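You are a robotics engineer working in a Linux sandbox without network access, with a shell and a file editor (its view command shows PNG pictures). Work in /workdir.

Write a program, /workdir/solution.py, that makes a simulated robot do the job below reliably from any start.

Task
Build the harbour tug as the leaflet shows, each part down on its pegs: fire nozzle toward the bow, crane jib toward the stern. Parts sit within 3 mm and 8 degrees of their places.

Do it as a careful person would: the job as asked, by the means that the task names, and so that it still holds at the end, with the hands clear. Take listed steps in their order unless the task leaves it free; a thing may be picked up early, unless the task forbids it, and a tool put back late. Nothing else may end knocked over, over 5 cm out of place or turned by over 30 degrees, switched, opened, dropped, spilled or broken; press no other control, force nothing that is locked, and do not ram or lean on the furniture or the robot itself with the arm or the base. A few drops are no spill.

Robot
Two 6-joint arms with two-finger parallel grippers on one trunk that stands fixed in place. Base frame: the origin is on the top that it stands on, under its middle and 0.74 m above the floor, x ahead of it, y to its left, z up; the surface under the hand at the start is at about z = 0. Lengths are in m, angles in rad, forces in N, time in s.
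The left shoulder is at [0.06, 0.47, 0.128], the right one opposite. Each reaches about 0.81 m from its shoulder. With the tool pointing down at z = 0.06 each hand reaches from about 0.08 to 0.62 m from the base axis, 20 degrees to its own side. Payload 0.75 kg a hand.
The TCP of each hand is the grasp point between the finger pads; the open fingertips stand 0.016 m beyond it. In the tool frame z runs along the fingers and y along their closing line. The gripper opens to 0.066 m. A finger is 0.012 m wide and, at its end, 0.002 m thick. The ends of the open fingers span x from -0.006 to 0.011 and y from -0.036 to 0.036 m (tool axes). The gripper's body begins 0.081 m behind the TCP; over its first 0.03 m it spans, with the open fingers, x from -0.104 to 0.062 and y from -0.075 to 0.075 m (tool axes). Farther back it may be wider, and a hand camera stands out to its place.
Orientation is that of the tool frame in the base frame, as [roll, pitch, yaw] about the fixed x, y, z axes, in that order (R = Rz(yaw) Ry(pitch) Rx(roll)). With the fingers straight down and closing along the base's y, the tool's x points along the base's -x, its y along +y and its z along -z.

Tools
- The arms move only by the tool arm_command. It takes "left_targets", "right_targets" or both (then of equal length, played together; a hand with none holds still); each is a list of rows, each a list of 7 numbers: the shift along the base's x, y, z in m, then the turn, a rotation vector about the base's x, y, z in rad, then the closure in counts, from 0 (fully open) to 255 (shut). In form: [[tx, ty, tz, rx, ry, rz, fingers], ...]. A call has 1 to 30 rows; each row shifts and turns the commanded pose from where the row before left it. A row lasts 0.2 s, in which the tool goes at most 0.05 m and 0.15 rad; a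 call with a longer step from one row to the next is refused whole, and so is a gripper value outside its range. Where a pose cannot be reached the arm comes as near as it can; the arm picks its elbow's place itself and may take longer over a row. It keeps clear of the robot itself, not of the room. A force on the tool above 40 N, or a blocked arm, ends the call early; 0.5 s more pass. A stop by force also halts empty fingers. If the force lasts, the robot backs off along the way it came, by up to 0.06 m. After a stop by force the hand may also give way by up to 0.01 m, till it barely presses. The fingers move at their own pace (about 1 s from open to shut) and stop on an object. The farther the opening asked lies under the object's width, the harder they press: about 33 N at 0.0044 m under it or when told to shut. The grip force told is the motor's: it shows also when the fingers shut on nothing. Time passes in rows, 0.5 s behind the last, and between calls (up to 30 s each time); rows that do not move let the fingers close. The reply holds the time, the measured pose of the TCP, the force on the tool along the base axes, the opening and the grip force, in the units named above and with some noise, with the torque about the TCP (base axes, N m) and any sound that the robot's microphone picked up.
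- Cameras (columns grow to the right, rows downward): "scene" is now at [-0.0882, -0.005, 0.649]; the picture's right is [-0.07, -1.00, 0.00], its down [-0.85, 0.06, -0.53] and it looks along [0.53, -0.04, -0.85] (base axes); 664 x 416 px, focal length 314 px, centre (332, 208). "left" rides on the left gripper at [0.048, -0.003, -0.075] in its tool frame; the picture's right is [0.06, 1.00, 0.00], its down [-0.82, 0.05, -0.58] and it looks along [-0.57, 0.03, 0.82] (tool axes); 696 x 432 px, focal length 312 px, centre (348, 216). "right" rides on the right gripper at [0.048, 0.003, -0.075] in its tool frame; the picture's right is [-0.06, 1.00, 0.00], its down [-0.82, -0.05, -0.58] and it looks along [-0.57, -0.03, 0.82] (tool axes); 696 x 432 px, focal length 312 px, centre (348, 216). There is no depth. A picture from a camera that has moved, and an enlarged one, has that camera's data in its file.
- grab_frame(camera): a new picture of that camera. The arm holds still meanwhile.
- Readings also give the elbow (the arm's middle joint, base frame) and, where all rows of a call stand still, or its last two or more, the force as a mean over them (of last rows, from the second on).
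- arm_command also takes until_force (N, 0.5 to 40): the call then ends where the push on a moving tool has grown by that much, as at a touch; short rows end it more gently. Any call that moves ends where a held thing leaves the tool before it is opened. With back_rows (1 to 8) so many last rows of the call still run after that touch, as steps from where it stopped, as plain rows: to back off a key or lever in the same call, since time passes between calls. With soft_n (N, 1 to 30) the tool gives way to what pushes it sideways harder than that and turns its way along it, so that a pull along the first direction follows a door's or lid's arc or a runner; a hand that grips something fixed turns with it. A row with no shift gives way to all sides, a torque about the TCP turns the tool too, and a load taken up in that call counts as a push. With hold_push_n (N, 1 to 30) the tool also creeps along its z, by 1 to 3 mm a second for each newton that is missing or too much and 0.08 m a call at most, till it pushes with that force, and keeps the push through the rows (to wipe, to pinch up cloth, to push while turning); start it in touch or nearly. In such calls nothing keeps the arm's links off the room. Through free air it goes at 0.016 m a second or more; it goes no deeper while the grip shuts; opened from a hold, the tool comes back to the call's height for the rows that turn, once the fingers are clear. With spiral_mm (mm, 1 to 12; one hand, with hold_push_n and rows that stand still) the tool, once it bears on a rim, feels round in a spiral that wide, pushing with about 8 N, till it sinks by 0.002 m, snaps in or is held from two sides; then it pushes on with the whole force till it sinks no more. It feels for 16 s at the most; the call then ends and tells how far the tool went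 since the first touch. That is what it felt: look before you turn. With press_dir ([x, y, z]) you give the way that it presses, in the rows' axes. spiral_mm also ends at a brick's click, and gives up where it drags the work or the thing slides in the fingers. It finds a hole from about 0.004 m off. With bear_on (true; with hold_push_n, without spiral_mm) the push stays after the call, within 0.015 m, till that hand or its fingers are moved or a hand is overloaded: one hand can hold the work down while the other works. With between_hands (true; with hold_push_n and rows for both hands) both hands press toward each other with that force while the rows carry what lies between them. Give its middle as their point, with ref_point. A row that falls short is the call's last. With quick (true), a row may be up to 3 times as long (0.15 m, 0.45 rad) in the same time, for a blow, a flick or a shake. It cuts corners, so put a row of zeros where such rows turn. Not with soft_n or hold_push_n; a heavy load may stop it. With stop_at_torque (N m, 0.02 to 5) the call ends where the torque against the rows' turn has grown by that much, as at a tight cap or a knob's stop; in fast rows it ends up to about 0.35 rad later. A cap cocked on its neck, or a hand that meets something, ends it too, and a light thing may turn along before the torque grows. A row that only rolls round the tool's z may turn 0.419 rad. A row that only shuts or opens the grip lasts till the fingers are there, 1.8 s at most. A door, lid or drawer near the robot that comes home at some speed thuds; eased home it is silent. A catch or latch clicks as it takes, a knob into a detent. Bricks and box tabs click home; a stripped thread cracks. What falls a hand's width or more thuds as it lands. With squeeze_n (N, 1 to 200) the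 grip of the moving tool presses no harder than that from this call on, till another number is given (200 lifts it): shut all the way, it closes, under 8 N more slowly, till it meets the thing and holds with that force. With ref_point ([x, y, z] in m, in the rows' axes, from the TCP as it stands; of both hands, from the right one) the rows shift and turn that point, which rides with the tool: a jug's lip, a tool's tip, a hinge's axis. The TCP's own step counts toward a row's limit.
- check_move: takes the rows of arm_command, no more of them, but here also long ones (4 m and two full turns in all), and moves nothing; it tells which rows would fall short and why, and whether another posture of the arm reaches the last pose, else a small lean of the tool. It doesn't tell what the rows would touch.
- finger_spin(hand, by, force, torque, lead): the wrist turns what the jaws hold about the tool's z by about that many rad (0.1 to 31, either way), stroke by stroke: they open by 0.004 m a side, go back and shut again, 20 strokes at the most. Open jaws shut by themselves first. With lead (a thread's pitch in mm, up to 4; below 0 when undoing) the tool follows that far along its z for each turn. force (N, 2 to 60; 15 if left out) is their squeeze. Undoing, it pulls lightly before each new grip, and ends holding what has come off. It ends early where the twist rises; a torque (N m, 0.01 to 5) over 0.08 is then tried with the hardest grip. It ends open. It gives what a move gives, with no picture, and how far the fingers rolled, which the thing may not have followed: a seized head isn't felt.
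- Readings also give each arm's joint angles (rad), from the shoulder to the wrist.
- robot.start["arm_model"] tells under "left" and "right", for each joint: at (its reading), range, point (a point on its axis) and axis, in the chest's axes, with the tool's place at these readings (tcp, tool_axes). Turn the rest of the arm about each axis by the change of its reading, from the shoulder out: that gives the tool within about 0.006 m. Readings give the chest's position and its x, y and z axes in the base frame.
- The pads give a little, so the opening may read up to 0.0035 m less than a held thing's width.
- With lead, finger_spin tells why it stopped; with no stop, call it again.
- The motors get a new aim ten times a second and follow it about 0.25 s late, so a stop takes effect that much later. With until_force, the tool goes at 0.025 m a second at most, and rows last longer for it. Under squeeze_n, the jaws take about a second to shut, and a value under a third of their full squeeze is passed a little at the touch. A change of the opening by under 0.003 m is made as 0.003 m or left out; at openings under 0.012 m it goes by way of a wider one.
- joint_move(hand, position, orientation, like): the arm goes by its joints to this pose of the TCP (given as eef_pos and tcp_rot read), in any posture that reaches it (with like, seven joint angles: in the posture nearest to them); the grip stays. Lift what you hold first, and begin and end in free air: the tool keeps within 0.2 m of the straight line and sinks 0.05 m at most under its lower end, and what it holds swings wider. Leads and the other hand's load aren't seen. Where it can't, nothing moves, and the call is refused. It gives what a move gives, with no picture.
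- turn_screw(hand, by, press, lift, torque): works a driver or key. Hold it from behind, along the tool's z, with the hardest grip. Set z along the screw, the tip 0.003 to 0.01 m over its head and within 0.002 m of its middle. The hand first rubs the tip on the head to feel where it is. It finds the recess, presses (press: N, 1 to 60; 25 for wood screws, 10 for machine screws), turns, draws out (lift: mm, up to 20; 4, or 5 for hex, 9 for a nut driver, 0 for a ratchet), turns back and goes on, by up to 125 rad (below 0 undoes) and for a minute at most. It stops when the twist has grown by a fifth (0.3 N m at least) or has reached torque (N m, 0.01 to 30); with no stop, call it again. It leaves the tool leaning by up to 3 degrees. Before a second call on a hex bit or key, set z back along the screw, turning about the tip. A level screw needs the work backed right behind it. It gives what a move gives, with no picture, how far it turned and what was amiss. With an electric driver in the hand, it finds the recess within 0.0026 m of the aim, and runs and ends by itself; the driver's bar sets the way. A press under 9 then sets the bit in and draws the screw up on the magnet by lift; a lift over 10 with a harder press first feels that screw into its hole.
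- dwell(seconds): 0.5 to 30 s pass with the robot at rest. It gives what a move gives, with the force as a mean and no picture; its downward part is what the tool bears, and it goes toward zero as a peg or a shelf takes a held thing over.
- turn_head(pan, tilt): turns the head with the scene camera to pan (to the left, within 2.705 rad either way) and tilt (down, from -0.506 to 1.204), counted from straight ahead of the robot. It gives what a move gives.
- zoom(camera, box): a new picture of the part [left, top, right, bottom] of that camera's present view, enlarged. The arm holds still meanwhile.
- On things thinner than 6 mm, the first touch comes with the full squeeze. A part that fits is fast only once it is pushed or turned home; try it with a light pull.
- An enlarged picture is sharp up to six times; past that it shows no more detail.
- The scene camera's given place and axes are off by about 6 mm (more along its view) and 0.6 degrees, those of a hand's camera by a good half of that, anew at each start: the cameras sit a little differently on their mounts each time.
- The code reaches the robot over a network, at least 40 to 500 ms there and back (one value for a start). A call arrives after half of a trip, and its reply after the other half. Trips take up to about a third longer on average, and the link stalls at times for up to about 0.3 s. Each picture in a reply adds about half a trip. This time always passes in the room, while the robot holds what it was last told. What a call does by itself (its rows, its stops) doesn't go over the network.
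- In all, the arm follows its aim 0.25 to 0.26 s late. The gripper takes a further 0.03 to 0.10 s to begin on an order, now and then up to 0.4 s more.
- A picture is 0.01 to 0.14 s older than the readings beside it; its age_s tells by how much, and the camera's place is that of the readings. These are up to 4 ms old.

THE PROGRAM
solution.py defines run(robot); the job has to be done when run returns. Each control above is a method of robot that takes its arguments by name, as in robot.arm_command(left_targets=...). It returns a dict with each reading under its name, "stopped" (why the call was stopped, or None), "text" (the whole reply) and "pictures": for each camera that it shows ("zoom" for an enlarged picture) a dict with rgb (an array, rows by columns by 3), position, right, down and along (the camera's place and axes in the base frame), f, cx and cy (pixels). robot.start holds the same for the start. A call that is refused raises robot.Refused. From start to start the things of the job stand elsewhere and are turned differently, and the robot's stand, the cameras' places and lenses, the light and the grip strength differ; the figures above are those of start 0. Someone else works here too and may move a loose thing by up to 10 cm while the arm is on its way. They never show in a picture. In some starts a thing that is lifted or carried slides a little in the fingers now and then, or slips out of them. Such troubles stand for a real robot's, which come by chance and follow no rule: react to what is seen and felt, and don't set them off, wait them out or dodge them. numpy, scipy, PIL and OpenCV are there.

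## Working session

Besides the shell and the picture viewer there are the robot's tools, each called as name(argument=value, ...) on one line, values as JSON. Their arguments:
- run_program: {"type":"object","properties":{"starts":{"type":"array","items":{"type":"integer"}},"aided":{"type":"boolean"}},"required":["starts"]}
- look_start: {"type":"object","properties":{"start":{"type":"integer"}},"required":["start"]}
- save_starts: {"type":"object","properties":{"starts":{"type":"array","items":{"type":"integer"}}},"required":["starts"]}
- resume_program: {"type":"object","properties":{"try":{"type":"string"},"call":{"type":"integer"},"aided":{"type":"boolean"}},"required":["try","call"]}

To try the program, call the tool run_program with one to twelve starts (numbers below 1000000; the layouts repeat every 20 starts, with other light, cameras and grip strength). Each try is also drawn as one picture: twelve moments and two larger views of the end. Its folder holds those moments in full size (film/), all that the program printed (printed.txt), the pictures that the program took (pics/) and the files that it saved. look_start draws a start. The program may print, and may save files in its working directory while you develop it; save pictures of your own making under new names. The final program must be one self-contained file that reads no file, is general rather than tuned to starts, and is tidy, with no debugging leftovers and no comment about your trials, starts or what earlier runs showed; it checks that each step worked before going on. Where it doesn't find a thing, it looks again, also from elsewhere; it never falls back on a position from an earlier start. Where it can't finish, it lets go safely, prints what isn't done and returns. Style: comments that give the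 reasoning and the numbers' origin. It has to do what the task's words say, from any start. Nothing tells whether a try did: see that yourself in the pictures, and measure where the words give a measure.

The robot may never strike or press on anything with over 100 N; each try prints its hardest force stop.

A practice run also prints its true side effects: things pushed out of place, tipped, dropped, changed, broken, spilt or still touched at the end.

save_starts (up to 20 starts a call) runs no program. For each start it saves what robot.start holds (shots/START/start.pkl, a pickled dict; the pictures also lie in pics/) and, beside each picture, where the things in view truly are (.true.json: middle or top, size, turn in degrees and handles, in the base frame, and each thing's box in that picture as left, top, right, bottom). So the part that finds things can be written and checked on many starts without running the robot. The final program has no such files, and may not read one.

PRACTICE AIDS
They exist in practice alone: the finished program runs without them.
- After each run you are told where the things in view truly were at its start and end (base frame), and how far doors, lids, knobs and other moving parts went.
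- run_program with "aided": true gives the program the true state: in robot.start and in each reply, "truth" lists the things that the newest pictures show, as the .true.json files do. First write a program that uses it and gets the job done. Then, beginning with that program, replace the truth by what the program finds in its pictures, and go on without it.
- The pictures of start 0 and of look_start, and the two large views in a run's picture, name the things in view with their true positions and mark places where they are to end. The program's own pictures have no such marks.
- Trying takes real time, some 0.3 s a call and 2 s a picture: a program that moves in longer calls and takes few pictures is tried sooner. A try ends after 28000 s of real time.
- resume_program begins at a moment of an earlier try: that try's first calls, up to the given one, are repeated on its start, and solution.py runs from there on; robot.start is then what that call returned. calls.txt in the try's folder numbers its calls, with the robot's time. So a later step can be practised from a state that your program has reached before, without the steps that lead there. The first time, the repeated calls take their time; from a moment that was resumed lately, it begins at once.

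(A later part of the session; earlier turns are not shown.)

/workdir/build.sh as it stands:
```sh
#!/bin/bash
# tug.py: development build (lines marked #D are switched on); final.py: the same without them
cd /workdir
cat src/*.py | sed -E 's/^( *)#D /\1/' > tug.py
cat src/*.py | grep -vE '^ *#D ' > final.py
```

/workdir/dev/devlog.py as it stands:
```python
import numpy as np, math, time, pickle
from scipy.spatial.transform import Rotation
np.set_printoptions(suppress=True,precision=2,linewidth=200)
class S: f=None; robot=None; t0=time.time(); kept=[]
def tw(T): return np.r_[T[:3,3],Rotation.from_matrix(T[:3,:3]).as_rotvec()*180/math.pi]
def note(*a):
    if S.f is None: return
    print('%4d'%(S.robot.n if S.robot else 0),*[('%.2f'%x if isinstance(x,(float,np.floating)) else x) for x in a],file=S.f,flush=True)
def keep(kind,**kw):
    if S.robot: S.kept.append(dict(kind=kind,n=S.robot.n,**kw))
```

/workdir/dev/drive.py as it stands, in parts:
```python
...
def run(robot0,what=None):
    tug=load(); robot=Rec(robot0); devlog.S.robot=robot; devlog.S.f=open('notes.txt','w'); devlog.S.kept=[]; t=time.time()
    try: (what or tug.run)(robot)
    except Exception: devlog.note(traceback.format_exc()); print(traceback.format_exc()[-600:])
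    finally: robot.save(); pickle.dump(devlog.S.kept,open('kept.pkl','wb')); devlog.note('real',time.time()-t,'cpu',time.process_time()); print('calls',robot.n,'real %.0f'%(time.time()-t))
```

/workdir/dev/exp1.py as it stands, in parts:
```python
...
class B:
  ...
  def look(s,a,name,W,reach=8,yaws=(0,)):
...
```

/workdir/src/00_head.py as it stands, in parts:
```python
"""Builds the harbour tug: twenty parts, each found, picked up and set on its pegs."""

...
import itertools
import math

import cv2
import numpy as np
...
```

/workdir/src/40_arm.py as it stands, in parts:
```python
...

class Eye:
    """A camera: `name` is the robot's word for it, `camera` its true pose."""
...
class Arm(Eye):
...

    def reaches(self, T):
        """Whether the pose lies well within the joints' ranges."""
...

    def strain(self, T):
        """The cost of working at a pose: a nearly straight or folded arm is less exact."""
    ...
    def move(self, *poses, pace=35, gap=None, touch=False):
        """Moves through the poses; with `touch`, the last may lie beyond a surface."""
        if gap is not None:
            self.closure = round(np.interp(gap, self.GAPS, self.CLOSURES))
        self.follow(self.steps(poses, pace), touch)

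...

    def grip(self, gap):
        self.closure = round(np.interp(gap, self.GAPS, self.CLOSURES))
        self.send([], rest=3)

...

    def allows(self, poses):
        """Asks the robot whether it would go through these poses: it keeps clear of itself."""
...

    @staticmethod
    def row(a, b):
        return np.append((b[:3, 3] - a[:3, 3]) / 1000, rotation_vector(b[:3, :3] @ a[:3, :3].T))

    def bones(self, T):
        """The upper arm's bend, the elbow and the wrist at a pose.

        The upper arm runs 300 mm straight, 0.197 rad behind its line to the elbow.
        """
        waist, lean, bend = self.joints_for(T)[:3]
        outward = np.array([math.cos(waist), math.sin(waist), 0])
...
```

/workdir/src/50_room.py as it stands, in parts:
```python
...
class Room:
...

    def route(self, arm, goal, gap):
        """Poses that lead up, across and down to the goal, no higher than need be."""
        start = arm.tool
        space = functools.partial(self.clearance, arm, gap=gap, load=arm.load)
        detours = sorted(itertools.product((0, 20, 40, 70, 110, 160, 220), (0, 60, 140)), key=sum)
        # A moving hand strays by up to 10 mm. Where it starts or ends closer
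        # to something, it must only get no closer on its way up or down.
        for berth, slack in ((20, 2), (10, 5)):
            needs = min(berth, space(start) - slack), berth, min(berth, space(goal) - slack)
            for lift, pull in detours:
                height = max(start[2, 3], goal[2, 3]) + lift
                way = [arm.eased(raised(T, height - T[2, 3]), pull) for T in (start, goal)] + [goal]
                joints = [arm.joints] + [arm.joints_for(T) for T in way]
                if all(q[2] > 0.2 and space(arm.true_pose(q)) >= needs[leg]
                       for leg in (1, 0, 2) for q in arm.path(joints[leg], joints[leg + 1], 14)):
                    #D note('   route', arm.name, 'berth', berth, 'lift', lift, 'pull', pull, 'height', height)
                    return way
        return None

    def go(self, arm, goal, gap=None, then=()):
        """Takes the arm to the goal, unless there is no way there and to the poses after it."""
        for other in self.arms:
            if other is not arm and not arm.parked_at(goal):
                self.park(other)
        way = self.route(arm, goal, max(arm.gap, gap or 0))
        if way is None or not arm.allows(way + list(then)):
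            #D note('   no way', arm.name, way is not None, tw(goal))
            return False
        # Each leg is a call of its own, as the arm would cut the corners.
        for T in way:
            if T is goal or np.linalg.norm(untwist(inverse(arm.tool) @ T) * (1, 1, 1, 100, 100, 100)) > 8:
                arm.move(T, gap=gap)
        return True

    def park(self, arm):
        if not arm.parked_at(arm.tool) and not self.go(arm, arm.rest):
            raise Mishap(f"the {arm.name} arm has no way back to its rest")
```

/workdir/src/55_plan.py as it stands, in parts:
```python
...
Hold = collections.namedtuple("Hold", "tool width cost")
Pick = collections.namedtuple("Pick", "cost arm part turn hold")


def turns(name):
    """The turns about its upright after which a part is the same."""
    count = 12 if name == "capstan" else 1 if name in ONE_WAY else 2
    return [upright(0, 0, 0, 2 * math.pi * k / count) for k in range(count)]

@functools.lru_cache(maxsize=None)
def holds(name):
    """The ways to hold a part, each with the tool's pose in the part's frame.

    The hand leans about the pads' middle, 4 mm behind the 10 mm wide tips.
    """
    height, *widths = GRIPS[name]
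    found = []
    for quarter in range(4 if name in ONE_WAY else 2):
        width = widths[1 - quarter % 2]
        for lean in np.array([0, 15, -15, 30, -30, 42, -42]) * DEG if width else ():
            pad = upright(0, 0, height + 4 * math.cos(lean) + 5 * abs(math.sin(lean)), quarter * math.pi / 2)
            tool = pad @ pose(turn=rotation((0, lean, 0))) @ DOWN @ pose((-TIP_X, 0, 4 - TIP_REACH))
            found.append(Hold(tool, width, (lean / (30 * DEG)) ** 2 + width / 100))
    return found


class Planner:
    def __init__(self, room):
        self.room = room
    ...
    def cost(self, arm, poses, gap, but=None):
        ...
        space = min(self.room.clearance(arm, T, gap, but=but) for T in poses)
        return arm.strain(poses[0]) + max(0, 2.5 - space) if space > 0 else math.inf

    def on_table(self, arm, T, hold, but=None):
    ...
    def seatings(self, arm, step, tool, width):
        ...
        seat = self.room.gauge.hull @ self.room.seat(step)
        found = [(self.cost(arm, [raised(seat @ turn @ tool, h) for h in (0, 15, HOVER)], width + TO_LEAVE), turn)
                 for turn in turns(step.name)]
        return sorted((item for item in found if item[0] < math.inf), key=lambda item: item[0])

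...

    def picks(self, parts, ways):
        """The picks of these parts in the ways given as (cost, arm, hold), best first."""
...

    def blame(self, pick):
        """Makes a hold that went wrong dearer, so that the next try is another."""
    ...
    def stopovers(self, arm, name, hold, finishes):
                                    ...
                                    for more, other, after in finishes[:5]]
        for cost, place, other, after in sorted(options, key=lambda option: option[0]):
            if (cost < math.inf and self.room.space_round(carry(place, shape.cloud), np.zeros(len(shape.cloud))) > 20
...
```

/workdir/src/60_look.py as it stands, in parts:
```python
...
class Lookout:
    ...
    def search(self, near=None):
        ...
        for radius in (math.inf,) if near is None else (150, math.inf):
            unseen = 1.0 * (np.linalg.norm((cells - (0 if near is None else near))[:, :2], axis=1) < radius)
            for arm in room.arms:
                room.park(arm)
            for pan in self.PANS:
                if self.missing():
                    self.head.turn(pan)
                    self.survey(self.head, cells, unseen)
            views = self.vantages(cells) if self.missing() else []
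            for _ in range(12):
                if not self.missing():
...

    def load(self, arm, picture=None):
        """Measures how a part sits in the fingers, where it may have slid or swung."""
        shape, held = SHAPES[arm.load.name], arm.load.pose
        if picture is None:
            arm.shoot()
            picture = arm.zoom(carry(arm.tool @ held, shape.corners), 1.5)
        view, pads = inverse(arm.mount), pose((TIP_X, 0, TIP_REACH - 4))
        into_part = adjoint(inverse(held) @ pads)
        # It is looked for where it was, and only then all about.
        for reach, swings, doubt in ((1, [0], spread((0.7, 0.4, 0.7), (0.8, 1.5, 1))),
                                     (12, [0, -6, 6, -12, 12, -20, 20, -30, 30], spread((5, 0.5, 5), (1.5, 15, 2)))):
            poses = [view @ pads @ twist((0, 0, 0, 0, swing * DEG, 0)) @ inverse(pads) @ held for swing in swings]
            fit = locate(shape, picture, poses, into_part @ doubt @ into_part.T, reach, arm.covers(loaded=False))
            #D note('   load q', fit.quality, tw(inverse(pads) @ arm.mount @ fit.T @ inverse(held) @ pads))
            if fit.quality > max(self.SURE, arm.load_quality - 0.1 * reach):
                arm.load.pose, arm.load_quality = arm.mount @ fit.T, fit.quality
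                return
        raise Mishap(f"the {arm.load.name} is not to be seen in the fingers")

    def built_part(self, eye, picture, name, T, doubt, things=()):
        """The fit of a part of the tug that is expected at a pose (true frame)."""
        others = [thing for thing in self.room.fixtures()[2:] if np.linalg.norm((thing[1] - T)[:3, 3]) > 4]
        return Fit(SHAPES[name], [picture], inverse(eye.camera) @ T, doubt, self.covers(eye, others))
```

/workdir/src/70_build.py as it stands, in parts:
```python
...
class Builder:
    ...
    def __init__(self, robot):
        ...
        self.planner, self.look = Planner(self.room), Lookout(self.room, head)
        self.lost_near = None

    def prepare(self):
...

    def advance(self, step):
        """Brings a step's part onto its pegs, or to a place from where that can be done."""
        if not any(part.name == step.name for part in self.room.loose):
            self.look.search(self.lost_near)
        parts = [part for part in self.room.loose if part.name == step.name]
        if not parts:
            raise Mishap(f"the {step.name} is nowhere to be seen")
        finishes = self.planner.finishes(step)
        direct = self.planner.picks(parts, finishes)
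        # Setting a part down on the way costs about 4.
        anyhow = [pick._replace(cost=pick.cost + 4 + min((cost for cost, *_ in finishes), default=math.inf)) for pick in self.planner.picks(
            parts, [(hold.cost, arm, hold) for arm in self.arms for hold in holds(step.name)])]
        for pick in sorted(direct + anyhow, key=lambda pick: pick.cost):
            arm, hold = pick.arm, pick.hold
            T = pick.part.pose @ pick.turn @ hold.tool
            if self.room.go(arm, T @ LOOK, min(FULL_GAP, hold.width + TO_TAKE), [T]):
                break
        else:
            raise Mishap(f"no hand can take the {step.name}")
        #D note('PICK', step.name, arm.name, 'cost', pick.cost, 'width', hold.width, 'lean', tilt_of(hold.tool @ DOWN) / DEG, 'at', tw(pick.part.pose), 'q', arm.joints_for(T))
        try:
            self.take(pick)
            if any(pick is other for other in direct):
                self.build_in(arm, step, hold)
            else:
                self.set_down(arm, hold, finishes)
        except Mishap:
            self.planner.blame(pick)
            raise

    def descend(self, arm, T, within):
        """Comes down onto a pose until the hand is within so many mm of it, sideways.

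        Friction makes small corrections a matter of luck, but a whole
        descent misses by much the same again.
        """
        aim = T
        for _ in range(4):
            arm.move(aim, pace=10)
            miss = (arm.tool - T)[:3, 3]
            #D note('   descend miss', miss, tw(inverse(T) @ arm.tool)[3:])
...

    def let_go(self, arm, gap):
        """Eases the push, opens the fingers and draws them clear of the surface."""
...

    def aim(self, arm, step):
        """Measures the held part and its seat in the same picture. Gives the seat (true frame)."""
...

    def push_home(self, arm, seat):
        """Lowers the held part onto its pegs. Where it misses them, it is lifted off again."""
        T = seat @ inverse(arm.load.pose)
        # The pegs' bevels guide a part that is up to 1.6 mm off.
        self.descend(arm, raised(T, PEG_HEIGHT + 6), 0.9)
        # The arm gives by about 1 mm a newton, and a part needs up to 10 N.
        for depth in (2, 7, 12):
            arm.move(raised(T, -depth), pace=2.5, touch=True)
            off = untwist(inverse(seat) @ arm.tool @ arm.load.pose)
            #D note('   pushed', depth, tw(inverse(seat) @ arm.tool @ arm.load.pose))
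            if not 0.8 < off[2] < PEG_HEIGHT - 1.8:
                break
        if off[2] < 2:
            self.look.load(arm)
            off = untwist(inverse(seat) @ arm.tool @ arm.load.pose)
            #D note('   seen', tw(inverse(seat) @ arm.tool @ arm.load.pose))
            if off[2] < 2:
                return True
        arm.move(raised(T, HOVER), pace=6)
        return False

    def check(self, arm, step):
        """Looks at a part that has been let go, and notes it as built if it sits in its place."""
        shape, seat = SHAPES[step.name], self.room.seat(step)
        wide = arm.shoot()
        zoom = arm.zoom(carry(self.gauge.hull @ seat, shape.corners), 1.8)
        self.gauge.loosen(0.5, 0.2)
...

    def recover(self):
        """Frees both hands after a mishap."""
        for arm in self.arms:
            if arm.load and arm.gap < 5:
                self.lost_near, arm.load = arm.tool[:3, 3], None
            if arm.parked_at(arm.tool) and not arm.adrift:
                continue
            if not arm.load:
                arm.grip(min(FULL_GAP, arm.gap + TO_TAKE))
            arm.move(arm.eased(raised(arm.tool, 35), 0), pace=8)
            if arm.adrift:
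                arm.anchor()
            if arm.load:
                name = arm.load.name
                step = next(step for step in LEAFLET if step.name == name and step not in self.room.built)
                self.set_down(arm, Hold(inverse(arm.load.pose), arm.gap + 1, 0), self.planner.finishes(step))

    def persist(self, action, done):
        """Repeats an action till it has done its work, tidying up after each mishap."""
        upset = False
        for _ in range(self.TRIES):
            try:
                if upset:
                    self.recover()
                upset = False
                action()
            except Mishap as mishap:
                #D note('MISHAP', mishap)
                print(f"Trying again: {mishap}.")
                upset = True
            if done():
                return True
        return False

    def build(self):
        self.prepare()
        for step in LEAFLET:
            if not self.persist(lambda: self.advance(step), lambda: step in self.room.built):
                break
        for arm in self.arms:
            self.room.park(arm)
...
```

```bash
cd /workdir; cat > /tmp/ed.py <<'E'
import re
def sub(f,a,b,n=1):
    s=open(f).read(); assert s.count(a)>=1,(f,a); assert n!=1 or s.count(a)==1,(f,a,s.count(a)); open(f,'w').write(s.replace(a,b))
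def between(f,a,b,new):
    """replaces from the start of a up to (not including) b"""
    s=open(f).read(); i=s.index(a); j=s.index(b,i+len(a)) if b else len(s); open(f,'w').write(s[:i]+new+s[j:])
E
cp /tmp/ed.py dev/ed.py
cat > /tmp/e1.py <<'E'
from ed import *
A='src/40_arm.py'
sub(A,'''class Eye:''','''class Impasse(Mishap):
    """A mishap that another try is unlikely to mend."""


class Eye:''')
between(A,'    def reaches(self, T):','    def strain','''    @staticmethod
    def in_range(q, spare=0.07):
        """Whether the joints keep so many rad from their ends, and the arm from being straight or folded."""
        return (0.2 + 3 * spare < q[2] < 2.96 - 3 * spare and abs(q[0]) < 2.8 - spare and abs(q[3]) < 1.4 - spare
                and 0.23 + spare < q[4] < 2.19 - spare and abs(q[5]) < 3.04 - spare)

    def reaches(self, T):
        return self.in_range(self.joints_for(T))

''')
sub(A,'''        if gap is not None:
            self.closure = round(np.interp(gap, self.GAPS, self.CLOSURES))
''','''        if gap is not None:
            self.closure = self.closure_for(gap)
''')
sub(A,'''    def grip(self, gap):
        self.closure = round(np.interp(gap, self.GAPS, self.CLOSURES))
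''','''    def closure_for(self, gap):
        return round(np.interp(gap, self.GAPS, self.CLOSURES))

    def grip(self, gap):
        self.closure = self.closure_for(gap)
''')
between(A,'    def allows(self, poses):','    @staticmethod\n    def row','''    def refusals(self, poses, gap):
        """Asks the robot about a way through these poses, as it keeps clear of itself.

        Gives the rows that would fall short, counted back from the last one.
        """
        steps = self.steps(poses, 35)
        aims = [self.aim] + [self.forward(q) for q in steps[::-math.ceil(len(steps) / 30)][::-1]]
        rows = [self.row(a, b).tolist() + [self.closure_for(gap)] for a, b in zip(aims, aims[1:])]
        short = re.search(r"fall short: row ([\\d, ]+)", self.robot.check_move(**{self.name + "_targets": rows})["text"])
        return [len(rows) - int(row) for row in short[1].split(",")] if short else []

    def admits(self, T, gap):
        """Whether the robot lets the hand work at a pose. It objects up to 225 mm from its own body."""
        near = min(np.linalg.norm(T[:2, 3] - self.shoulder[:2]), np.linalg.norm(T[:2, 3])) < 230
        return not near or 0 not in self.refusals([self.eased(raised(T, 130), 60), T], gap)

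''')
sub('src/00_head.py','import math\n','import math\nimport re\n')
R='src/50_room.py'
between(R,'    def route(','    def park(','''    def route(self, arm, goal, gap):
        """Poses that lead up, across and down to the goal, no higher than need be."""
        start = arm.tool
        space = functools.partial(self.clearance, arm, gap=gap, load=arm.load)
        low, high = sorted((start[2, 3], goal[2, 3]))
        heights = [low + lift for lift in (30, 70, 120, 180) if low + lift < high - 20]
        heights += [high + lift for lift in (0, 20, 40, 70, 110, 160, 220)]
        detours = sorted(itertools.product(heights, (0, 60, 140)), key=sum)
        # A moving hand strays by up to 10 mm. Where it starts or ends closer
        # to something, it must only get no closer on its way up or down.
        for berth, slack in ((20, 2), (10, 5)):
            needs = min(berth, space(start) - slack), berth, min(berth, space(goal) - slack)
            for height, pull in detours:
                way = [arm.eased(raised(T, max(0, height - T[2, 3])), pull) for T in (start, goal)] + [goal]
                joints = [arm.joints] + [arm.joints_for(T) for T in way]
                legs = [arm.path(a, b, 14) for a, b in zip(joints, joints[1:])]
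                if (all(arm.in_range(q, 0) for q in legs[1] + legs[2]) and all(space(T) >= berth for T in way[:2])
                        and all(space(arm.true_pose(q)) >= needs[k] for k in (1, 0, 2) for q in legs[k])):
                    #D note('   route', arm.name, 'berth', berth, 'height', height, 'pull', pull)
                    return way
        return None

    def go(self, arm, goal, gap=None, then=()):
        """Takes the arm to the goal, unless there is no way there and to the poses after it."""
        for other in self.arms:
            if other is not arm and not arm.parked_at(goal):
                self.park(other)
        way = self.route(arm, goal, max(arm.gap, gap or 0))
        if way is None or arm.refusals(way + list(then), gap or arm.gap):
            #D note('   no way', arm.name, way is not None, tw(goal))
            return False
        # Each leg is a call of its own, as the arm would cut the corners.
        for T in way:
            if T is goal or np.linalg.norm(untwist(inverse(arm.tool) @ T) * (1, 1, 1, 100, 100, 100)) > 8:
                arm.move(T, gap=gap)
        return True

''')
P='src/55_plan.py'
sub(P,'"cost arm part turn hold")','"cost arm part turn hold direct")')
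sub(P,'''class Planner:
''','''@functools.lru_cache(maxsize=None)
def pinches(name):
    """Holds that are askew by up to 45 degrees, for a part that can't be reached squarely.

    The fingers either turn the part or hold it by two corners.
    """
    found = []
    for hold, skew in itertools.product(holds(name), np.array([15, -15, 30, -30, 45, -45]) * DEG):
        tool = upright(0, 0, 1, skew) @ hold.tool
        x, y, z = carry(inverse(tool), SHAPES[name].cloud).T
        # A finger widens by 0.28 mm a side for each mm from its tip.
        width = 2 * np.abs(y[(z < TIP_REACH + 2) & (np.abs(x - TIP_X) < 8 + 0.28 * (TIP_REACH - z))]).max()
        if width + TO_LEAVE < FULL_GAP:
            found.append(Hold(tool, width, hold.cost + abs(skew) / (15 * DEG) + (width - hold.width) / 10))
    return found


class Planner:
''')
sub(P,'''        return arm.strain(poses[0]) + max(0, 2.5 - space) if space > 0 else math.inf
''','''        if space <= 0 or not arm.admits(poses[0], gap):
            return math.inf
        return arm.strain(poses[0]) + max(0, 2.5 - space)
''')
between(P,'    def picks(','    def blame(','''    def picks(self, parts, ways, direct):
        """The picks of these parts in the ways given as (cost, arm, hold)."""
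        found = [Pick(cost + self.on_table(arm, part.pose @ turn @ hold.tool, hold, part)
                      + self.mishaps[part.name, arm.name, hold.width, hold.cost], arm, part, turn, hold, direct)
                 for part in parts for cost, arm, hold in ways for turn in turns(part.name)]
        return [pick for pick in found if pick.cost < math.inf]

    def choices(self, parts, finishes):
        """The picks for a step, best first. One that isn't direct needs a stopover, which costs about 4."""
        name, relay = parts[0].name, 4 + finishes[0][0]
        direct = self.picks(parts, finishes, True)
        yield from sorted((pick for pick in direct if pick.cost <= relay), key=by_cost)
        direct = [pick for pick in direct if pick.cost > relay]
        for kind in (holds, pinches):
            ways = [(relay + hold.cost, arm, hold) for arm in self.room.arms for hold in kind(name)]
            yield from sorted(direct + self.picks(parts, ways, False), key=by_cost)
            direct = []

''')
sub(P,'''

def turns(name):''','''

def by_cost(option):
    return option[0]


def turns(name):''')
s=open(P).read().replace('key=lambda item: item[0]','key=by_cost').replace('key=lambda option: option[0]','key=by_cost'); open(P,'w').write(s)
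sub(P,'''        return sorted(found, key=by_cost)

    def picks''','''        if not found:
            raise Impasse(f"no hand can reach the place of the {step.name}")
        return sorted(found, key=by_cost)

    def picks''')
L='src/60_look.py'
between(L,'    def load(self, arm','    def built_part','''    def load(self, arm, picture=None):
        """Measures how a part sits in the fingers, where it may have slid, swung or turned."""
        shape, held = SHAPES[arm.load.name], arm.load.pose
        if arm.gap < 5:
            raise Mishap(f"the {arm.load.name} has slipped out of the fingers")
        picture = picture or arm.zoom(carry(arm.tool @ held, shape.corners), 1.5)
        view, pads = inverse(arm.mount), pose((TIP_X, 0, TIP_REACH - 4))
        into_part = adjoint(inverse(held) @ pads)
        # It is looked for where it was, and only then all about.
        for reach, swings, yaws, doubt in (
                (1, [0], [0], spread((0.7, 0.4, 0.7), (0.8, 1.5, 1))),
                (12, [0, -6, 6, -12, 12, -20, 20, -30, 30], [0], spread((5, 0.5, 5), (1.5, 15, 2))),
                (8, [0, -9, 9], sorted(range(-54, 55, 6), key=abs), spread((5, 2, 5), 20))):
            poses = [view @ pads @ twist((0, 0, 0, 0, swing * DEG, 0)) @ inverse(pads) @ held @ upright(0, 0, 0, yaw * DEG)
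                     for swing in swings for yaw in yaws]
            fit = locate(shape, picture, poses, into_part @ doubt @ into_part.T, reach, arm.covers(loaded=False))
            #D note('   load q', fit.quality, tw(inverse(pads) @ arm.mount @ fit.T @ inverse(held) @ pads))
            if fit.quality > max(self.SURE, arm.load_quality - 0.1 * reach):
                arm.load.pose, arm.load_quality = arm.mount @ fit.T, fit.quality
                return
        raise Mishap(f"the {arm.load.name} is not to be seen in the fingers")

''')
sub(L,'def built_part(self, eye, picture, name, T, doubt, things=()):','def built_part(self, eye, picture, name, T, doubt):')
sub(L,'''            unseen = 1.0 * (np.linalg.norm((cells - (0 if near is None else near))[:, :2], axis=1) < radius)
            for arm in room.arms:
                room.park(arm)
            for pan in self.PANS:
                if self.missing():
''','''            unseen = 1.0 * (np.linalg.norm((cells - (0 if near is None else near))[:, :2], axis=1) < radius)
            for arm in room.arms:
                if radius < math.inf and not arm.parked_at(arm.tool):
                    self.survey(arm, cells, unseen)
            for pan in self.PANS:
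                if self.missing():
                    for arm in room.arms:
                        room.park(arm)
''')
B='src/70_build.py'
between(B,'    def advance(','    def let_go(','''    def advance(self, step):
        """Brings a step's part onto its pegs, or to a place from where that can be done."""
        if not any(part.name == step.name for part in self.room.loose):
            self.look.search(self.lost_near)
        parts = [part for part in self.room.loose if part.name == step.name]
        if not parts:
            raise Impasse(f"the {step.name} is nowhere to be seen")
        finishes = self.planner.finishes(step)
        for pick in self.planner.choices(parts, finishes):
            arm, hold = pick.arm, pick.hold
            T = pick.part.pose @ pick.turn @ hold.tool
            if self.room.go(arm, T @ LOOK, min(FULL_GAP, hold.width + TO_TAKE), [T]):
                break
        else:
            raise Impasse(f"no hand can take the {step.name}")
        #D note('PICK', step.name, arm.name, 'cost', pick.cost, 'direct', pick.direct, 'width', hold.width, 'lean', tilt_of(hold.tool @ DOWN) / DEG, 'at', tw(pick.part.pose), 'q', arm.joints_for(T))
        try:
            self.take(pick)
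            if pick.direct:
                self.build_in(arm, step)
            else:
                self.set_down(arm, finishes)
        except Mishap:
            self.planner.blame(pick)
            raise

    def take(self, pick):
        """Grips a part that the hand is looking at, and lifts it."""
        arm, part, hold = pick.arm, pick.part, pick.hold
        part.pose = part.pose @ pick.turn
        self.lost_near = part.pose[:3, 3]
        if not self.look.loose_part(arm, part):
            self.room.loose.remove(part)
            raise Mishap(f"the {part.name} is no longer there")
        T = part.pose @ hold.tool
        if self.room.clearance(arm, T, arm.gap, but=part) < -0.5:
            raise Mishap(f"there is no room to grip the {part.name}")
        arm.move(T @ pose((0, 0, -24)), pace=15)
        # Each move misses by 1 to 2 mm, and the next makes up for what is steady in that.
        for _ in range(4):
            arm.move(raised(T, 0.5), pace=10)
            miss = np.linalg.norm((arm.tool - raised(T, 0.5))[:3, 3])
            #D note('   pick miss', (arm.tool - raised(T, 0.5))[:3, 3])
            if miss < 2.5:
                break
        if miss > 4:
            raise Mishap(f"the {arm.name} hand doesn't get down to the {part.name}")
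        arm.grip(0)
        #D note('   grip gap', arm.gap, 'of', hold.width, tw(inverse(T) @ arm.tool))
        # The pads give by up to 3.5 mm.
        square = any(hold is other for other in holds(part.name))
        if not (hold.width - 4.5 if square else 8) < arm.gap < hold.width + 1:
            raise Mishap(f"the fingers haven't got the {part.name} by its sides")
        # The fingers centre and square the part; along them it stays where it stood.
        held = inverse(hold.tool)
        held[[0, 2], 3] = (inverse(arm.tool) @ part.pose)[[0, 2], 3]
        self.room.loose.remove(part)
        arm.load, arm.load_quality = Part(part.name, held), 0.6 if square else 1.4
        arm.move(raised(T, 25), pace=8)
        self.look.load(arm)

    def set_down(self, arm, finishes):
        """Stands the held part on the table, where a hand can take it to build it in."""
        name, hold = arm.load.name, Hold(inverse(arm.load.pose), arm.gap + 1, 0)
        for place in itertools.islice(self.planner.stopovers(arm, name, hold, finishes), 20):
            T = place @ hold.tool
            if self.room.go(arm, raised(T, 40), then=[T]):
                break
        else:
            raise Impasse(f"there is no free place for the {name}")
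        #D note('SET DOWN', name, tw(place))
        self.look.load(arm)
        T = place @ inverse(arm.load.pose)
        arm.move(raised(T, 8), pace=10)
        # The table's height is known to 3 mm, and the arm is soft.
        arm.move(raised(T, -3), pace=2.5, touch=True)
        place = arm.tool @ arm.load.pose
        #D note('   down at', tw(place))
        self.room.loose.append(Part(name, upright(*place[:2, 3], 0, yaw_of(place))))
        self.let_go(arm, TO_TAKE)
        arm.move(arm.eased(arm.tool @ LOOK, 0), pace=15)

''')
between(B,'    def let_go(','    def aim(','''    def let_go(self, arm, room):
        """Eases the push, opens the fingers by so much and draws them clear of the surface."""
        T = arm.tool
        arm.move(raised(T, 0.5), touch=True)
        arm.load = None
        arm.grip(min(arm.gap + 1 + room, FULL_GAP))
        arm.move(raised(T, 12), pace=6)

    def build_in(self, arm, step):
        """Carries the held part over its pegs, sets it on them and checks it there."""
        room = self.room
        for _, turn in self.planner.seatings(arm, step, inverse(arm.load.pose), arm.gap + 1):
            T = self.gauge.hull @ room.seat(step) @ turn @ inverse(arm.load.pose)
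            if room.go(arm, arm.eased(raised(T, HOVER + 22), 0), then=[raised(T, HOVER), T]):
                break
        else:
            raise Mishap(f"the {step.name} can't be set in as it is held")
        for _ in range(5):
            arm.move(raised(T, HOVER), pace=8)
            seat = self.aim(arm, step) @ turn
            #D note('   aim moved', tw(inverse(T) @ seat @ inverse(arm.load.pose)), 'q', arm.joints_for(T))
            T = seat @ inverse(arm.load.pose)
            if room.clearance(arm, T, arm.gap + TO_LEAVE) < -1.5 or not arm.reaches(T):
                raise Mishap(f"the {step.name} has shifted too far in the fingers")
            if self.push_home(arm, seat):
                break
        else:
            raise Mishap(f"the {step.name} doesn't go onto its pegs")
        self.let_go(arm, TO_LEAVE)
        arm.move(arm.eased(raised(arm.tool, HOVER), 0), pace=10)
        self.check(arm, step)

''')
between(B,'    def push_home(','    def check(','''    def push_home(self, arm, seat):
        """Lowers the held part onto its pegs, and says whether it went all the way down.

        The pegs' bevels guide a part that is up to 1.5 mm off, and a move
        misses by about 1 mm. A part that lands on the pegs is tried again.
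        """
        T = seat @ inverse(arm.load.pose)
        for _ in range(2):
            for height in (PEG_HEIGHT + 13, PEG_HEIGHT + 5):
                arm.move(raised(T, height), pace=5)
                #D note('   stage', height, tw(inverse(raised(seat, height)) @ arm.tool @ arm.load.pose))
            # The arm gives by about 1 mm a newton, and a part needs up to 10 N.
            for depth, stuck in ((2, PEG_HEIGHT - 0.5), (3, PEG_HEIGHT - 2), (7, PEG_HEIGHT - 2), (12, 0)):
                arm.move(raised(T, -depth), pace=3, touch=True)
                height = (inverse(seat) @ arm.tool @ arm.load.pose)[2, 3]
                #D note('   pushed', depth, tw(inverse(seat) @ arm.tool @ arm.load.pose))
                if not 0.8 < height < stuck:
                    break
            if height < 2:
                # It may have slid up the fingers instead of down the pegs.
                self.look.load(arm)
                #D note('   seen', tw(inverse(seat) @ arm.tool @ arm.load.pose))
                return (inverse(seat) @ arm.tool @ arm.load.pose)[2, 3] < 2
        return False

''')
between(B,'    def recover(',None,'''    def recover(self):
        """Frees both hands after a mishap."""
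        for arm in self.arms:
            if arm.parked_at(arm.tool) and not arm.adrift and not arm.load:
                continue
            arm.grip(0 if arm.load else min(FULL_GAP, arm.gap + TO_TAKE))
            if arm.load and arm.gap < 5:
                self.lost_near, arm.load = arm.tool[:3, 3], None
                #D note('LOST near', self.lost_near)
            arm.move(arm.eased(raised(arm.tool, 35), 0), pace=8)
            if arm.adrift:
                arm.anchor()
            if arm.load:
                step = next(step for step in LEAFLET if step not in self.room.built)
                self.set_down(arm, self.planner.finishes(step))

    def persist(self, action, done):
        """Repeats an action till it has done its work, tidying up after each mishap."""
        upset, impasses = False, 0
        for _ in range(self.TRIES):
            try:
                if upset:
                    self.recover()
                upset = False
                action()
            except (Mishap, self.refused) as mishap:
                #D note('MISHAP', mishap)
                print(f"Setback: {mishap}.")
                upset, impasses = True, impasses + isinstance(mishap, Impasse)
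            if done() or impasses == 2:
                break
        return done()

    def build(self):
        self.prepare()
        for step in LEAFLET:
            if not self.persist(lambda: self.advance(step), lambda: step in self.room.built):
                break
        for arm in self.arms:
            self.room.park(arm)


def run(robot):
    builder = Builder(robot)
    builder.build()
    left = [step.name for step in LEAFLET if step not in builder.room.built]
    print("Not built in: " + ", ".join(left) + "." if left else "The tug is built.")
''')
sub(B,"        self.lost_near = None\n","        self.lost_near, self.refused = None, robot.Refused\n")
E
./py /tmp/e1.py && ./build.sh && ./py -c "import tug"; sed -n 100,125p src/60_look.py
```

```text
        """The names of the parts that are yet to be built in and whose place isn't known."""
        wanted = collections.Counter(step.name for step in LEAFLET if step not in self.room.built)
        return list(wanted - collections.Counter(part.name for part in self.room.loose))

    def in_view(self, eye, camera, points):
        """Which points a camera at this pose would see well, with a part's room round them."""
        seen = carry(inverse(camera), points)
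        things = self.room.fixtures() + [thing for arm in self.room.arms if arm is not eye for thing in arm.body()]
        shown = eye.wide.inside(eye.wide.project(seen), 25) & (np.linalg.norm(seen, axis=1) < eye.RANGE)
        covers = eye.covers() + [(shape, inverse(camera) @ T) for shape, T, *_ in things]
        shown[shown] = ~hidden_by(covers, seen[shown], 6)
        return shown

    def survey(self, eye, cells, unseen):
        """Searches the unseen cells that a camera has in view, and marks them as seen."""
        shown = self.in_view(eye, eye.camera, cells) & (unseen > 0)
        if not shown.any():
            return
        points = (cells[shown, None] + grid((-40, 0, 40), (-40, 0, 40), 0)).reshape(-1, 3)
        things = self.room.fixtures() + [thing for arm in self.room.arms if arm is not eye for thing in arm.body()]
        picture = eye.mosaic(points, eye.TIMES)
        survey = Survey(picture, eye.camera, self.covers(eye, things))
        wanted = collections.Counter(step.name for step in LEAFLET if step not in self.room.built)
        found = [Part(sighting.name, sighting.pose) for sighting in survey.parts(wanted)]
        #D note('survey', eye.name, int(shown.sum()), [(p.name, p.pose[:2, 3].round()) for p in found])
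        # A part that shows in a new place is most likely one that no longer shows in its old one.
```

```bash
cd /workdir; cat > /tmp/e2.py <<'E'
from ed import *
L='src/60_look.py'
sub(L,'''        # It is looked for where it was, and only then all about.
''','''        # It is looked for where it was, and farther off only if it fits worse there than it did.
        fits = []
''')
sub(L,'''            if fit.quality > max(self.SURE, arm.load_quality - 0.1 * reach):
                arm.load.pose, arm.load_quality = arm.mount @ fit.T, fit.quality
                return
        raise Mishap(f"the {arm.load.name} is not to be seen in the fingers")
''','''            fits.append(fit)
            if fit.quality > max(self.SURE, arm.load_quality - 0.08):
                break
        fit = max(fits, key=lambda fit: fit.quality)
        if fit.quality < self.SURE:
            raise Mishap(f"the {arm.load.name} is not to be seen in the fingers")
        arm.load.pose, arm.load_quality = arm.mount @ fit.T, fit.quality
''')
sub('src/70_build.py','0.6 if square else 1.4','0.7 if square else 1')
E
./py /tmp/e2.py; ./build.sh; cat > dev/mock.py <<'E'
"""planner test without the simulator: exact kinematics, true poses"""
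import sys,json,glob,pickle,time; sys.path[:0]=['/workdir','/workdir/dev']
import devlog, tug
from tug import *
V=np.load('/workdir/dev/selfcol.npy')
def cyl(X,R,H):
    a=np.hypot(X[...,0],X[...,1])-R; b=X[...,2]-H
    return np.hypot(a.clip(min=0),b.clip(min=0))+np.minimum(np.maximum(a,b),0)
def meets(arm,T):
    S=V[2:].reshape(-1,4); X=carry(T,S[:,:3]); Y=X-(*arm.shoulder[:2],0)
    return (np.minimum(cyl(Y,*V[:2]),cyl(Y,102,8))-S[:,3]).min()<2
class Bot:
    class Refused(Exception): pass
    def __init__(s): s.start=pickle.load(open('/workdir/shots/0/start.pkl','rb')); s.n=0; s.asked=0
def send(a,aims,rest=2):
    a.robot.n+=1; a.gap=np.interp(-a.closure,-np.array(a.CLOSURES),a.GAPS)
    if a.closure==255: a.gap=a.robot.width-0.7
def follow(a,steps,touch):
    a.joints=steps[-1]; a.aim=a.forward(a.joints); send(a,[])
    if touch and a.load: 
        floor=a.robot.floor; h=(a.tool@a.load.pose)[2,3]
        if h<floor: a.joints=a.joints_for(raised(a.tool,floor-h))
def refusals(a,poses,gap):
    a.robot.asked+=1; st=a.steps(poses,35)
    return [len(st)-1-k for k,q in enumerate(st) if meets(a,a.forward(q)) or q[4]>2.199]
Arm.send,Arm.follow,Arm.refusals=send,follow,refusals
def layout(s):
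    f=glob.glob(f'/workdir/rooms/{s}.pkl')
    if f: return pickle.load(open(f[0],'rb'))
    things={}
    for f in glob.glob(f'/workdir/shots/{s}/pics/*.true.json'):
        for t in json.load(open(f))['things']: things[(t['name'],round(t['centre'][0],2),round(t['centre'][1],2))]=t
    loose=[]
    for t in things.values():
        T=upright(*np.array(t['centre'][:2])*1000,0,t['yaw']*DEG)
        if t['name']=='tug hull': hull=raised(T,66)
        elif t['name'] in SHAPES: loose.append((t['name'],T@pose(-SHAPES[t['name']].middle*(1,1,0))))
    x=max(492,max(T[0,3] for _,T in loose if abs(T[1,3])<450)+30)
    return dict(hull=hull,loose=loose,cards=[upright(x,y,0) for y in (-285,210)],wall=min(-600,min(T[1,3] for _,T in loose)-60))
def make(room):
    bot=Bot(); devlog.S.robot=bot; b=Builder(bot); b.gauge.place[:]=*room['hull'][:3,3],yaw_of(room['hull'])
    b.room.cards,b.room.wall=room['cards'],room['wall']; b.room.loose=[Part(n,T.copy()) for n,T in room['loose']]
    for a in b.arms: a.joints=a.joints_for(a.rest); a.aim=a.rest; a.adrift=False
    b.look.loose_part=lambda arm,part:True; b.look.load=lambda *a:None
    def search(near): raise Impasse('search')
    b.look.search=search
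    take,sd=b.take,b.set_down
    def take2(pick):
        bot.width=pick.hold.width; bot.picks.append(pick); take(pick)
    def sd2(*a): bot.floor=0; sd(*a)
    def aim(arm,step): seat=b.gauge.hull@b.room.seat(step); bot.floor=seat[2,3]; return seat
    def check(arm,step): b.room.built[step]=b.room.seat(step)
    b.take,b.set_down,b.aim,b.check=take2,sd2,aim,check; bot.picks=[]
    return bot,b
def test(s,room):
    bot,b=make(room); t=time.process_time(); out=[]
    for step in LEAFLET:
        if not any(p.name==step.name for p in b.room.loose): b.room.built[step]=b.room.seat(step); continue
        n=len(bot.picks); ok=b.persist(lambda:b.advance(step),lambda:step in b.room.built)
        P=bot.picks[n:]
        if not ok: out.append('FAILED '+step.name+str([p.pose[:2,3].round() for p in b.room.loose if p.name==step.name])); b.room.built[step]=b.room.seat(step); b.room.loose.remove(next(p for p in b.room.loose if p.name==step.name)) if any(p.name==step.name for p in b.room.loose) else 0; [setattr(a,'load',None) for a in b.arms]
        elif len(P)>1 or P[0].cost>3: out.append(step.name+':'+'>'.join('%s%.1f%s'%(p.arm.name[0],p.cost,'' if any(p.hold is h for h in holds(step.name)) else '*') for p in P))
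    print(s,'cpu %.0f moves %d asks %d'%(time.process_time()-t,bot.n,bot.asked),'; '.join(out),flush=True)
if __name__=='__main__':
    if '-v' in sys.argv: devlog.S.f=sys.stdout
    for s in [int(a) for a in sys.argv[1:] if a!='-v']: test(s,layout(s))
E
mkdir -p rooms; ./py -c "
import pickle; k=pickle.load(open('runs/016_start20/kept.pkl','rb'))[0]; pickle.dump(k,open('rooms/0.pkl','wb'))"; time ./py dev/mock.py 0
```

```text
0 cpu 27 moves 395 asks 367 anchor windlass:l4.4>r0.3; lifeboat:r3.1
real	0m27.462s
user	0m26.408s
sys	0m0.709s
```

```bash
cd /workdir; (./py dev/mock.py 1 2 3 4 5 6 7 8 9 10 > /tmp/m1.txt 2>&1 &); ./py dev/mock.py 11 12 13 14 15 16 17 18 19 > /tmp/m2.txt 2>&1; sleep 20; cat /tmp/m1.txt /tmp/m2.txt
```

```text
Still running in the background as job /tmp/bash_jobs.1000/3f17f6013b4d (pid 4170).
```

```bash
cd /workdir; cat /tmp/m1.txt /tmp/m2.txt; ps aux | grep mock | head
```

```text
1 cpu 17 moves 294 asks 121 lifeboat:r5.1; crane jib:l4.6>l0.5
2 cpu 19 moves 298 asks 232 deck hatch:r4.5>l0.3; lifeboat:r3.1
3 cpu 14 moves 287 asks 93 lifeboat:r3.1
Setback: no hand can take the lifeboat.
Setback: no hand can take the lifeboat.
4 cpu 17 moves 270 asks 106 bollard:r3.8; FAILED lifeboat[array([ 180., -541.])]; crane jib:l4.3>r0.1
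5 cpu 17 moves 276 asks 214 lifeboat:r3.1
6 cpu 17 moves 280 asks 144 lifeboat:r3.1; smoke stack:l3.1
7 cpu 28 moves 314 asks 207 deck hatch:r4.5>l0.3; lifeboat:r3.1; smoke stack:r6.5*>l0.2
8 cpu 17 moves 297 asks 182 deck hatch:r4.8>l0.3; lifeboat:r3.2
9 cpu 22 moves 336 asks 192 lifeboat:r3.2; deckhouse:l5.0>r0.5; crane jib:l4.3>r0.1; smoke stack:l4.4>r0.2
10 cpu 13 moves 285 asks 81 lifeboat:r3.2
Setback: no hand can take the deck hatch.
Setback: no hand can take the deck hatch.
11 cpu 20 moves 298 asks 89 FAILED deck hatch[array([ 132., -598.])]; anchor windlass:l4.4>r0.2; crane post:l4.4; lifeboat:r3.1; smoke stack:r5.3>r0.2
12 cpu 21 moves 296 asks 241 anchor windlass:r3.5; lifeboat:r3.2; smoke stack:l4.4>r0.2
Setback: no hand can take the towing winch.
Setback: no hand can take the towing winch.
Setback: no hand can take the life raft.
Setback: no hand can take the life raft.
13 cpu 28 moves 315 asks 136 FAILED towing winch[array([ 182., -600.])]; anchor windlass:r4.1; crane post:l4.4>r0.2; lifeboat:r10.8*>r3.1; FAILED life raft[array([ 494., -476.])]; crane jib:l4.3>r0.1; smoke stack:l4.4>r0.2
14 cpu 16 moves 298 asks 135 deck hatch:r4.6>l0.3; lifeboat:r3.2
15 cpu 19 moves 298 asks 198 lifeboat:r7.3>r3.1
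agent     4192  0.0  0.0   4320  2644 ?        S    18:00   0:00 grep mock
```

```bash
cd /workdir; pkill -f mock.py; cat > /tmp/a.py <<'E'
from mock import *
bot,b=make(layout(0)); arm=b.arms[1]; b.room.loose=[]; b.gauge.place[:]=300,-200,66,0.3
for step in LEAFLET:
    seat=b.gauge.hull@b.room.seat(step); out={}
    for h in holds(step.name):
        lean=round(tilt_of(h.tool@DOWN)/DEG)
        for turn in turns(step.name)[:12:1]:
            c=min(b.room.clearance(arm,raised(seat@turn@h.tool,z),h.width+TO_LEAVE) for z in (0,15,32))
            out.setdefault(h.width,{}).setdefault(lean,[]).append(c)
    print(step.name,{w:{l:round(max(v),1) for l,v in d.items()} for w,d in out.items()})
    b.room.built[step]=b.room.seat(step)
E
./py /tmp/a.py | sed 's/np.float64//g'; timeout 100 ./py -X faulthandler -c "
import faulthandler; faulthandler.dump_traceback_later(60,exit=True)
from mock import *
devlog.S.f=open('/tmp/n.txt','w'); test(16,layout(16))"; tail -5 /tmp/n.txt
```

```text
bollard {13: {0: (3.0), 15: (3.0), 30: (3.0), 42: (3.0)}, 22: {0: (3.0), 15: (3.0), 30: (3.0), 42: (3.0)}}
bollard {13: {0: (3.0), 15: (3.0), 30: (3.0), 42: (3.0)}, 22: {0: (3.0), 15: (3.0), 30: (3.0), 42: (3.0)}}
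deck hatch {32: {0: (3.0), 15: (3.4), 30: (3.7), 42: (3.0)}, 26: {0: (3.0), 15: (3.0), 30: (3.0), 42: (3.0)}}
towing post {38: {0: (3.0), 15: (3.0), 30: (3.0), 42: (3.0)}, 15: {0: (3.0), 15: (3.0), 30: (3.0), 42: (3.0)}}
towing winch {44: {0: (3.0), 15: (3.0), 30: (3.0), 42: (3.0)}, 28: {0: (3.0), 15: (3.4), 30: (3.7), 42: (4.0)}}
capstan {15: {0: (3.0), 15: (3.0), 30: (3.0), 42: (3.0)}}
anchor windlass {36: {0: (3.0), 15: (3.4), 30: (3.7), 42: (3.0)}, 18: {0: (3.0), 15: (3.0), 30: (3.0), 42: (3.0)}}
crane post {16: {0: (-0.1), 15: (1.5), 30: (3.5), 42: (3.0)}, 20: {0: (3.0), 15: (3.4), 30: (3.8), 42: (4.1)}}
lifeboat {19: {0: (-0.7), 15: (-0.4), 30: (0.6), 42: (0.9)}}
life raft {14: {0: (3.0), 15: (3.0), 30: (3.0), 42: (3.0)}, 26: {0: (3.0), 15: (3.0), 30: (3.0), 42: (3.0)}}
life raft {14: {0: (3.0), 15: (3.0), 30: (3.0), 42: (3.0)}, 26: {0: (3.0), 15: (3.0), 30: (3.0), 42: (3.0)}}
deckhouse {52: {0: (6.2), 15: (5.9), 30: (4.9), 42: (3.9)}}
crane jib {15: {0: (4.4), 15: (4.4), 30: (4.4), 42: (4.4)}}
wheelhouse {40: {0: (7.8), 15: (8.2), 30: (8.6), 42: (8.9)}, 42: {0: (7.8), 15: (7.8), 30: (7.8), 42: (7.8)}}
fire nozzle {14: {0: (2.8), 15: (2.8), 30: (2.8), 42: (2.8)}}
smoke stack {15: {0: (7.8), 15: (7.8), 30: (7.8), 42: (6.1)}, 20: {0: (7.8), 15: (8.2), 30: (7.8), 42: (6.2)}}
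smoke stack {15: {0: (-2.7), 15: (-2.3), 30: (-1.6), 42: (-1.1)}, 20: {0: (7.8), 15: (8.2), 30: (8.4), 42: (8.4)}}
roof {46: {0: (6.2), 15: (6.4), 30: (6.6), 42: (6.6)}, 50: {0: (7.2), 15: (7.2), 30: (7.2), 42: (7.2)}}
mast {18: {0: (3.0), 15: (3.0), 30: (3.0), 42: (3.0)}}
radar {14: {0: (4.4), 15: (4.4), 30: (4.4), 42: (4.4)}}
  32    no way right False [ 358.68 -489.59   75.74  146.75  -88.18   19.32]
  32    no way right False [ 362.31 -496.41   77.81   85.89  142.95  -11.31]
  32    no way right False [ 375.69 -521.59   77.81 -146.75   88.18   19.32]
  32    no way right False [ 405.43 -475.03   59.66   51.19 -129.95   19.65]
  32    no way right False [ 401.08 -479.08   65.01  144.49   56.92  -55.47]Timeout (0:01:00)!
Thread 0x00007f6f3394d780 (most recent call first):
  File "/workdir/tug.py", line 1024 in solve
  File "/workdir/tug.py", line 1085 in path
  File "/workdir/tug.py", line 1381 in route
  File "/workdir/tug.py", line 1393 in go
  File "/workdir/tug.py", line 1794 in advance
  File "/workdir/dev/mock.py", line 59 in <lambda>
  File "/workdir/tug.py", line 1978 in persist
  File "/workdir/dev/mock.py", line 59 in test
  File "<string>", line 4 in <module>
```

```bash
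cd /workdir; cat > /tmp/e3.py <<'E'
from ed import *
R='src/50_room.py'
between(R,'    def route(','    def go(','''    def route(self, arm, goal, gap):
        """Poses that lead up, across and down to the goal, no higher than need be."""
        space = functools.partial(self.clearance, arm, gap=gap, load=arm.load)
        ends = np.array([arm.tool, goal])
        at_ends = np.array([space(T) for T in ends])
        low, high = sorted(ends[:, 2, 3])
        heights = [low + lift for lift in (30, 70, 120, 180) if low + lift < high - 20]
        heights += [high + lift for lift in (0, 20, 40, 70, 110, 160, 220)]
        # A moving hand strays by up to 10 mm. Where it starts or ends closer to
        # something, it must gain room as it moves sideways. Ways are graded by that.
        berths, slacks, gains = np.array([(20, 2, 0.5), (10, 4, 0.5), (10, 4, 0.1)]).T
        best, best_grade = None, len(berths)
        for height, pull in sorted(itertools.product(heights, (0, 60, 140)), key=sum):
            way = [arm.eased(raised(T, max(0, height - T[2, 3])), pull) for T in ends] + [goal]
            steps = arm.steps(way, 14)
            meets = (np.arange(len(berths)) < best_grade) & all(arm.in_range(q, 0) for q in steps[3:])
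            for q in steps[::5] + steps:
                if meets.any():
                    T = arm.true_pose(q)
                    gone = np.linalg.norm((ends - T)[:, :2, 3], axis=1)
                    meets &= space(T) >= np.minimum(berths, np.min(at_ends + np.outer(gains, gone), 1) - slacks)
            if meets.any():
                best, best_grade = way, meets.argmax()
                #D note('   route', arm.name, 'grade', best_grade, 'height', height, 'pull', pull)
            if best_grade == 0:
                break
        return best

''')
sub('src/55_plan.py',"for h in (0, 15, HOVER)], width + TO_LEAVE), turn)","for h in (0, 15, HOVER)], width + TO_LEAVE - 2), turn)")
sub('src/70_build.py',"for pick in self.planner.choices(parts, finishes):","for pick in itertools.islice(self.planner.choices(parts, finishes), 40):")
E
./py /tmp/e3.py; ./build.sh; cat dev/sv3.py; timeout 250 ./py dev/mock.py 0 16 17 | cut -c1-400; /usr/bin/env time -v ./py dev/sv3.py 20 2>&1 | grep -E "Maximum res|User time|found|^[0-9]" | cut -c1-200
```

```text
import sys; sys.path[:0]=['/workdir','/workdir/dev']
from sv import *
from collections import Counter
D=pickle.load(open('dev/survey.pkl','rb')); ims=[]
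for st in map(int,sys.argv[1:]):
    d=D[st]; allf=[]
    for M,cam in d['views']:
        M.rgb=M.rgb.astype(np.float32); t0=time.time()
        S=Survey(M,cam,[(s,inverse(cam)@T) for s,T in [(HULL_BODY,d["hull"]),(ROBOT_BODY,np.eye(4))]+[(CARD,T) for T in d["cards"]]]); F=S.parts(list(SHAPES))
        allf+=[s for s in F if all(np.linalg.norm(s.pose[:2,3]-o.pose[:2,3])>10 for o in allf)]
        im=cv2.resize(M.rgb,S.odd.shape[::-1]); im[S.open==0]*=0.6; im[S.odd>0]=(255,0,255); ims.append(im.astype(np.uint8)[:480,:664])
        print(st,'time %.1f'%(time.time()-t0),'min q %.2f p %.2f'%(min(s.quality for s in F),min(s.paint for s in F)))
    need=Counter(n for n,_,_ in LEAFLET); got=Counter(s.name for s in allf); print('  missing',dict(need-got),'extra',dict(got-need))
    for n,W in d['truth']:
        m=[s for s in allf if s.name==n and np.linalg.norm(s.pose[:2,3]-W[:2,3])<5]
        if not m: print('   not found',n,W[:2,3])
        elif n!='capstan':
            e=wrap(yaw_of(m[0].pose)-yaw_of(W)) if n in ONE_WAY else wrap(2*(yaw_of(m[0].pose)-yaw_of(W)))/2
            if abs(e)>3*DEG: print('   yaw off',n,e/DEG)
    d['found']=[(s.name,s.pose) for s in allf]
sheet(ims,3,'/tmp/a.png')
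0 cpu 24 moves 395 asks 375 anchor windlass:l4.4>r0.3
16 cpu 16 moves 286 asks 84 crane post:r3.1; deckhouse:l5.1>r0.5
17 cpu 20 moves 317 asks 244 life raft:l6.6*>r0.1; crane jib:l9.4*>l0.4
```

```bash
cd /workdir; ./py - <<'E'
import sys,resource,runpy
sys.argv=['x','20']; runpy.run_path('dev/sv3.py',run_name='__main__'); print(resource.getrusage(0).ru_maxrss/1e3,'MB')
E
ls -la dev/survey.pkl; ./py -c "
import tug,resource; print(resource.getrusage(0).ru_maxrss/1e3)"; df -h /workdir | tail -1; du -sh runs/016_start20
```

```text
20 time 25.7 min q 0.68 p 0.58
20 time 24.6 min q 0.70 p 0.60
  missing {} extra {}
320.128 MB
-rw-r--r-- 1 agent agent 67148880 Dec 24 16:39 dev/survey.pkl
81.436
/dev/vda        252G  2.3G   79G   3% /
64M	runs/016_start20
```

```bash
cd /workdir; cat > solution.py <<'E'
import sys; sys.path[:0]=['/workdir','/workdir/dev']
from drive import run
E
python3 - <<'E'
s=open('/workdir/dev/drive.py').read()
s=s.replace("    tug=load();","    import cv2,resource; cv2.setNumThreads(1)\n    tug=load();").replace("'cpu',time.process_time())","'cpu',time.process_time(),'MB',resource.getrusage(0).ru_maxrss/1e3)")
open('/workdir/dev/drive.py','w').write(s)
E
```

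```text
(no output)
```

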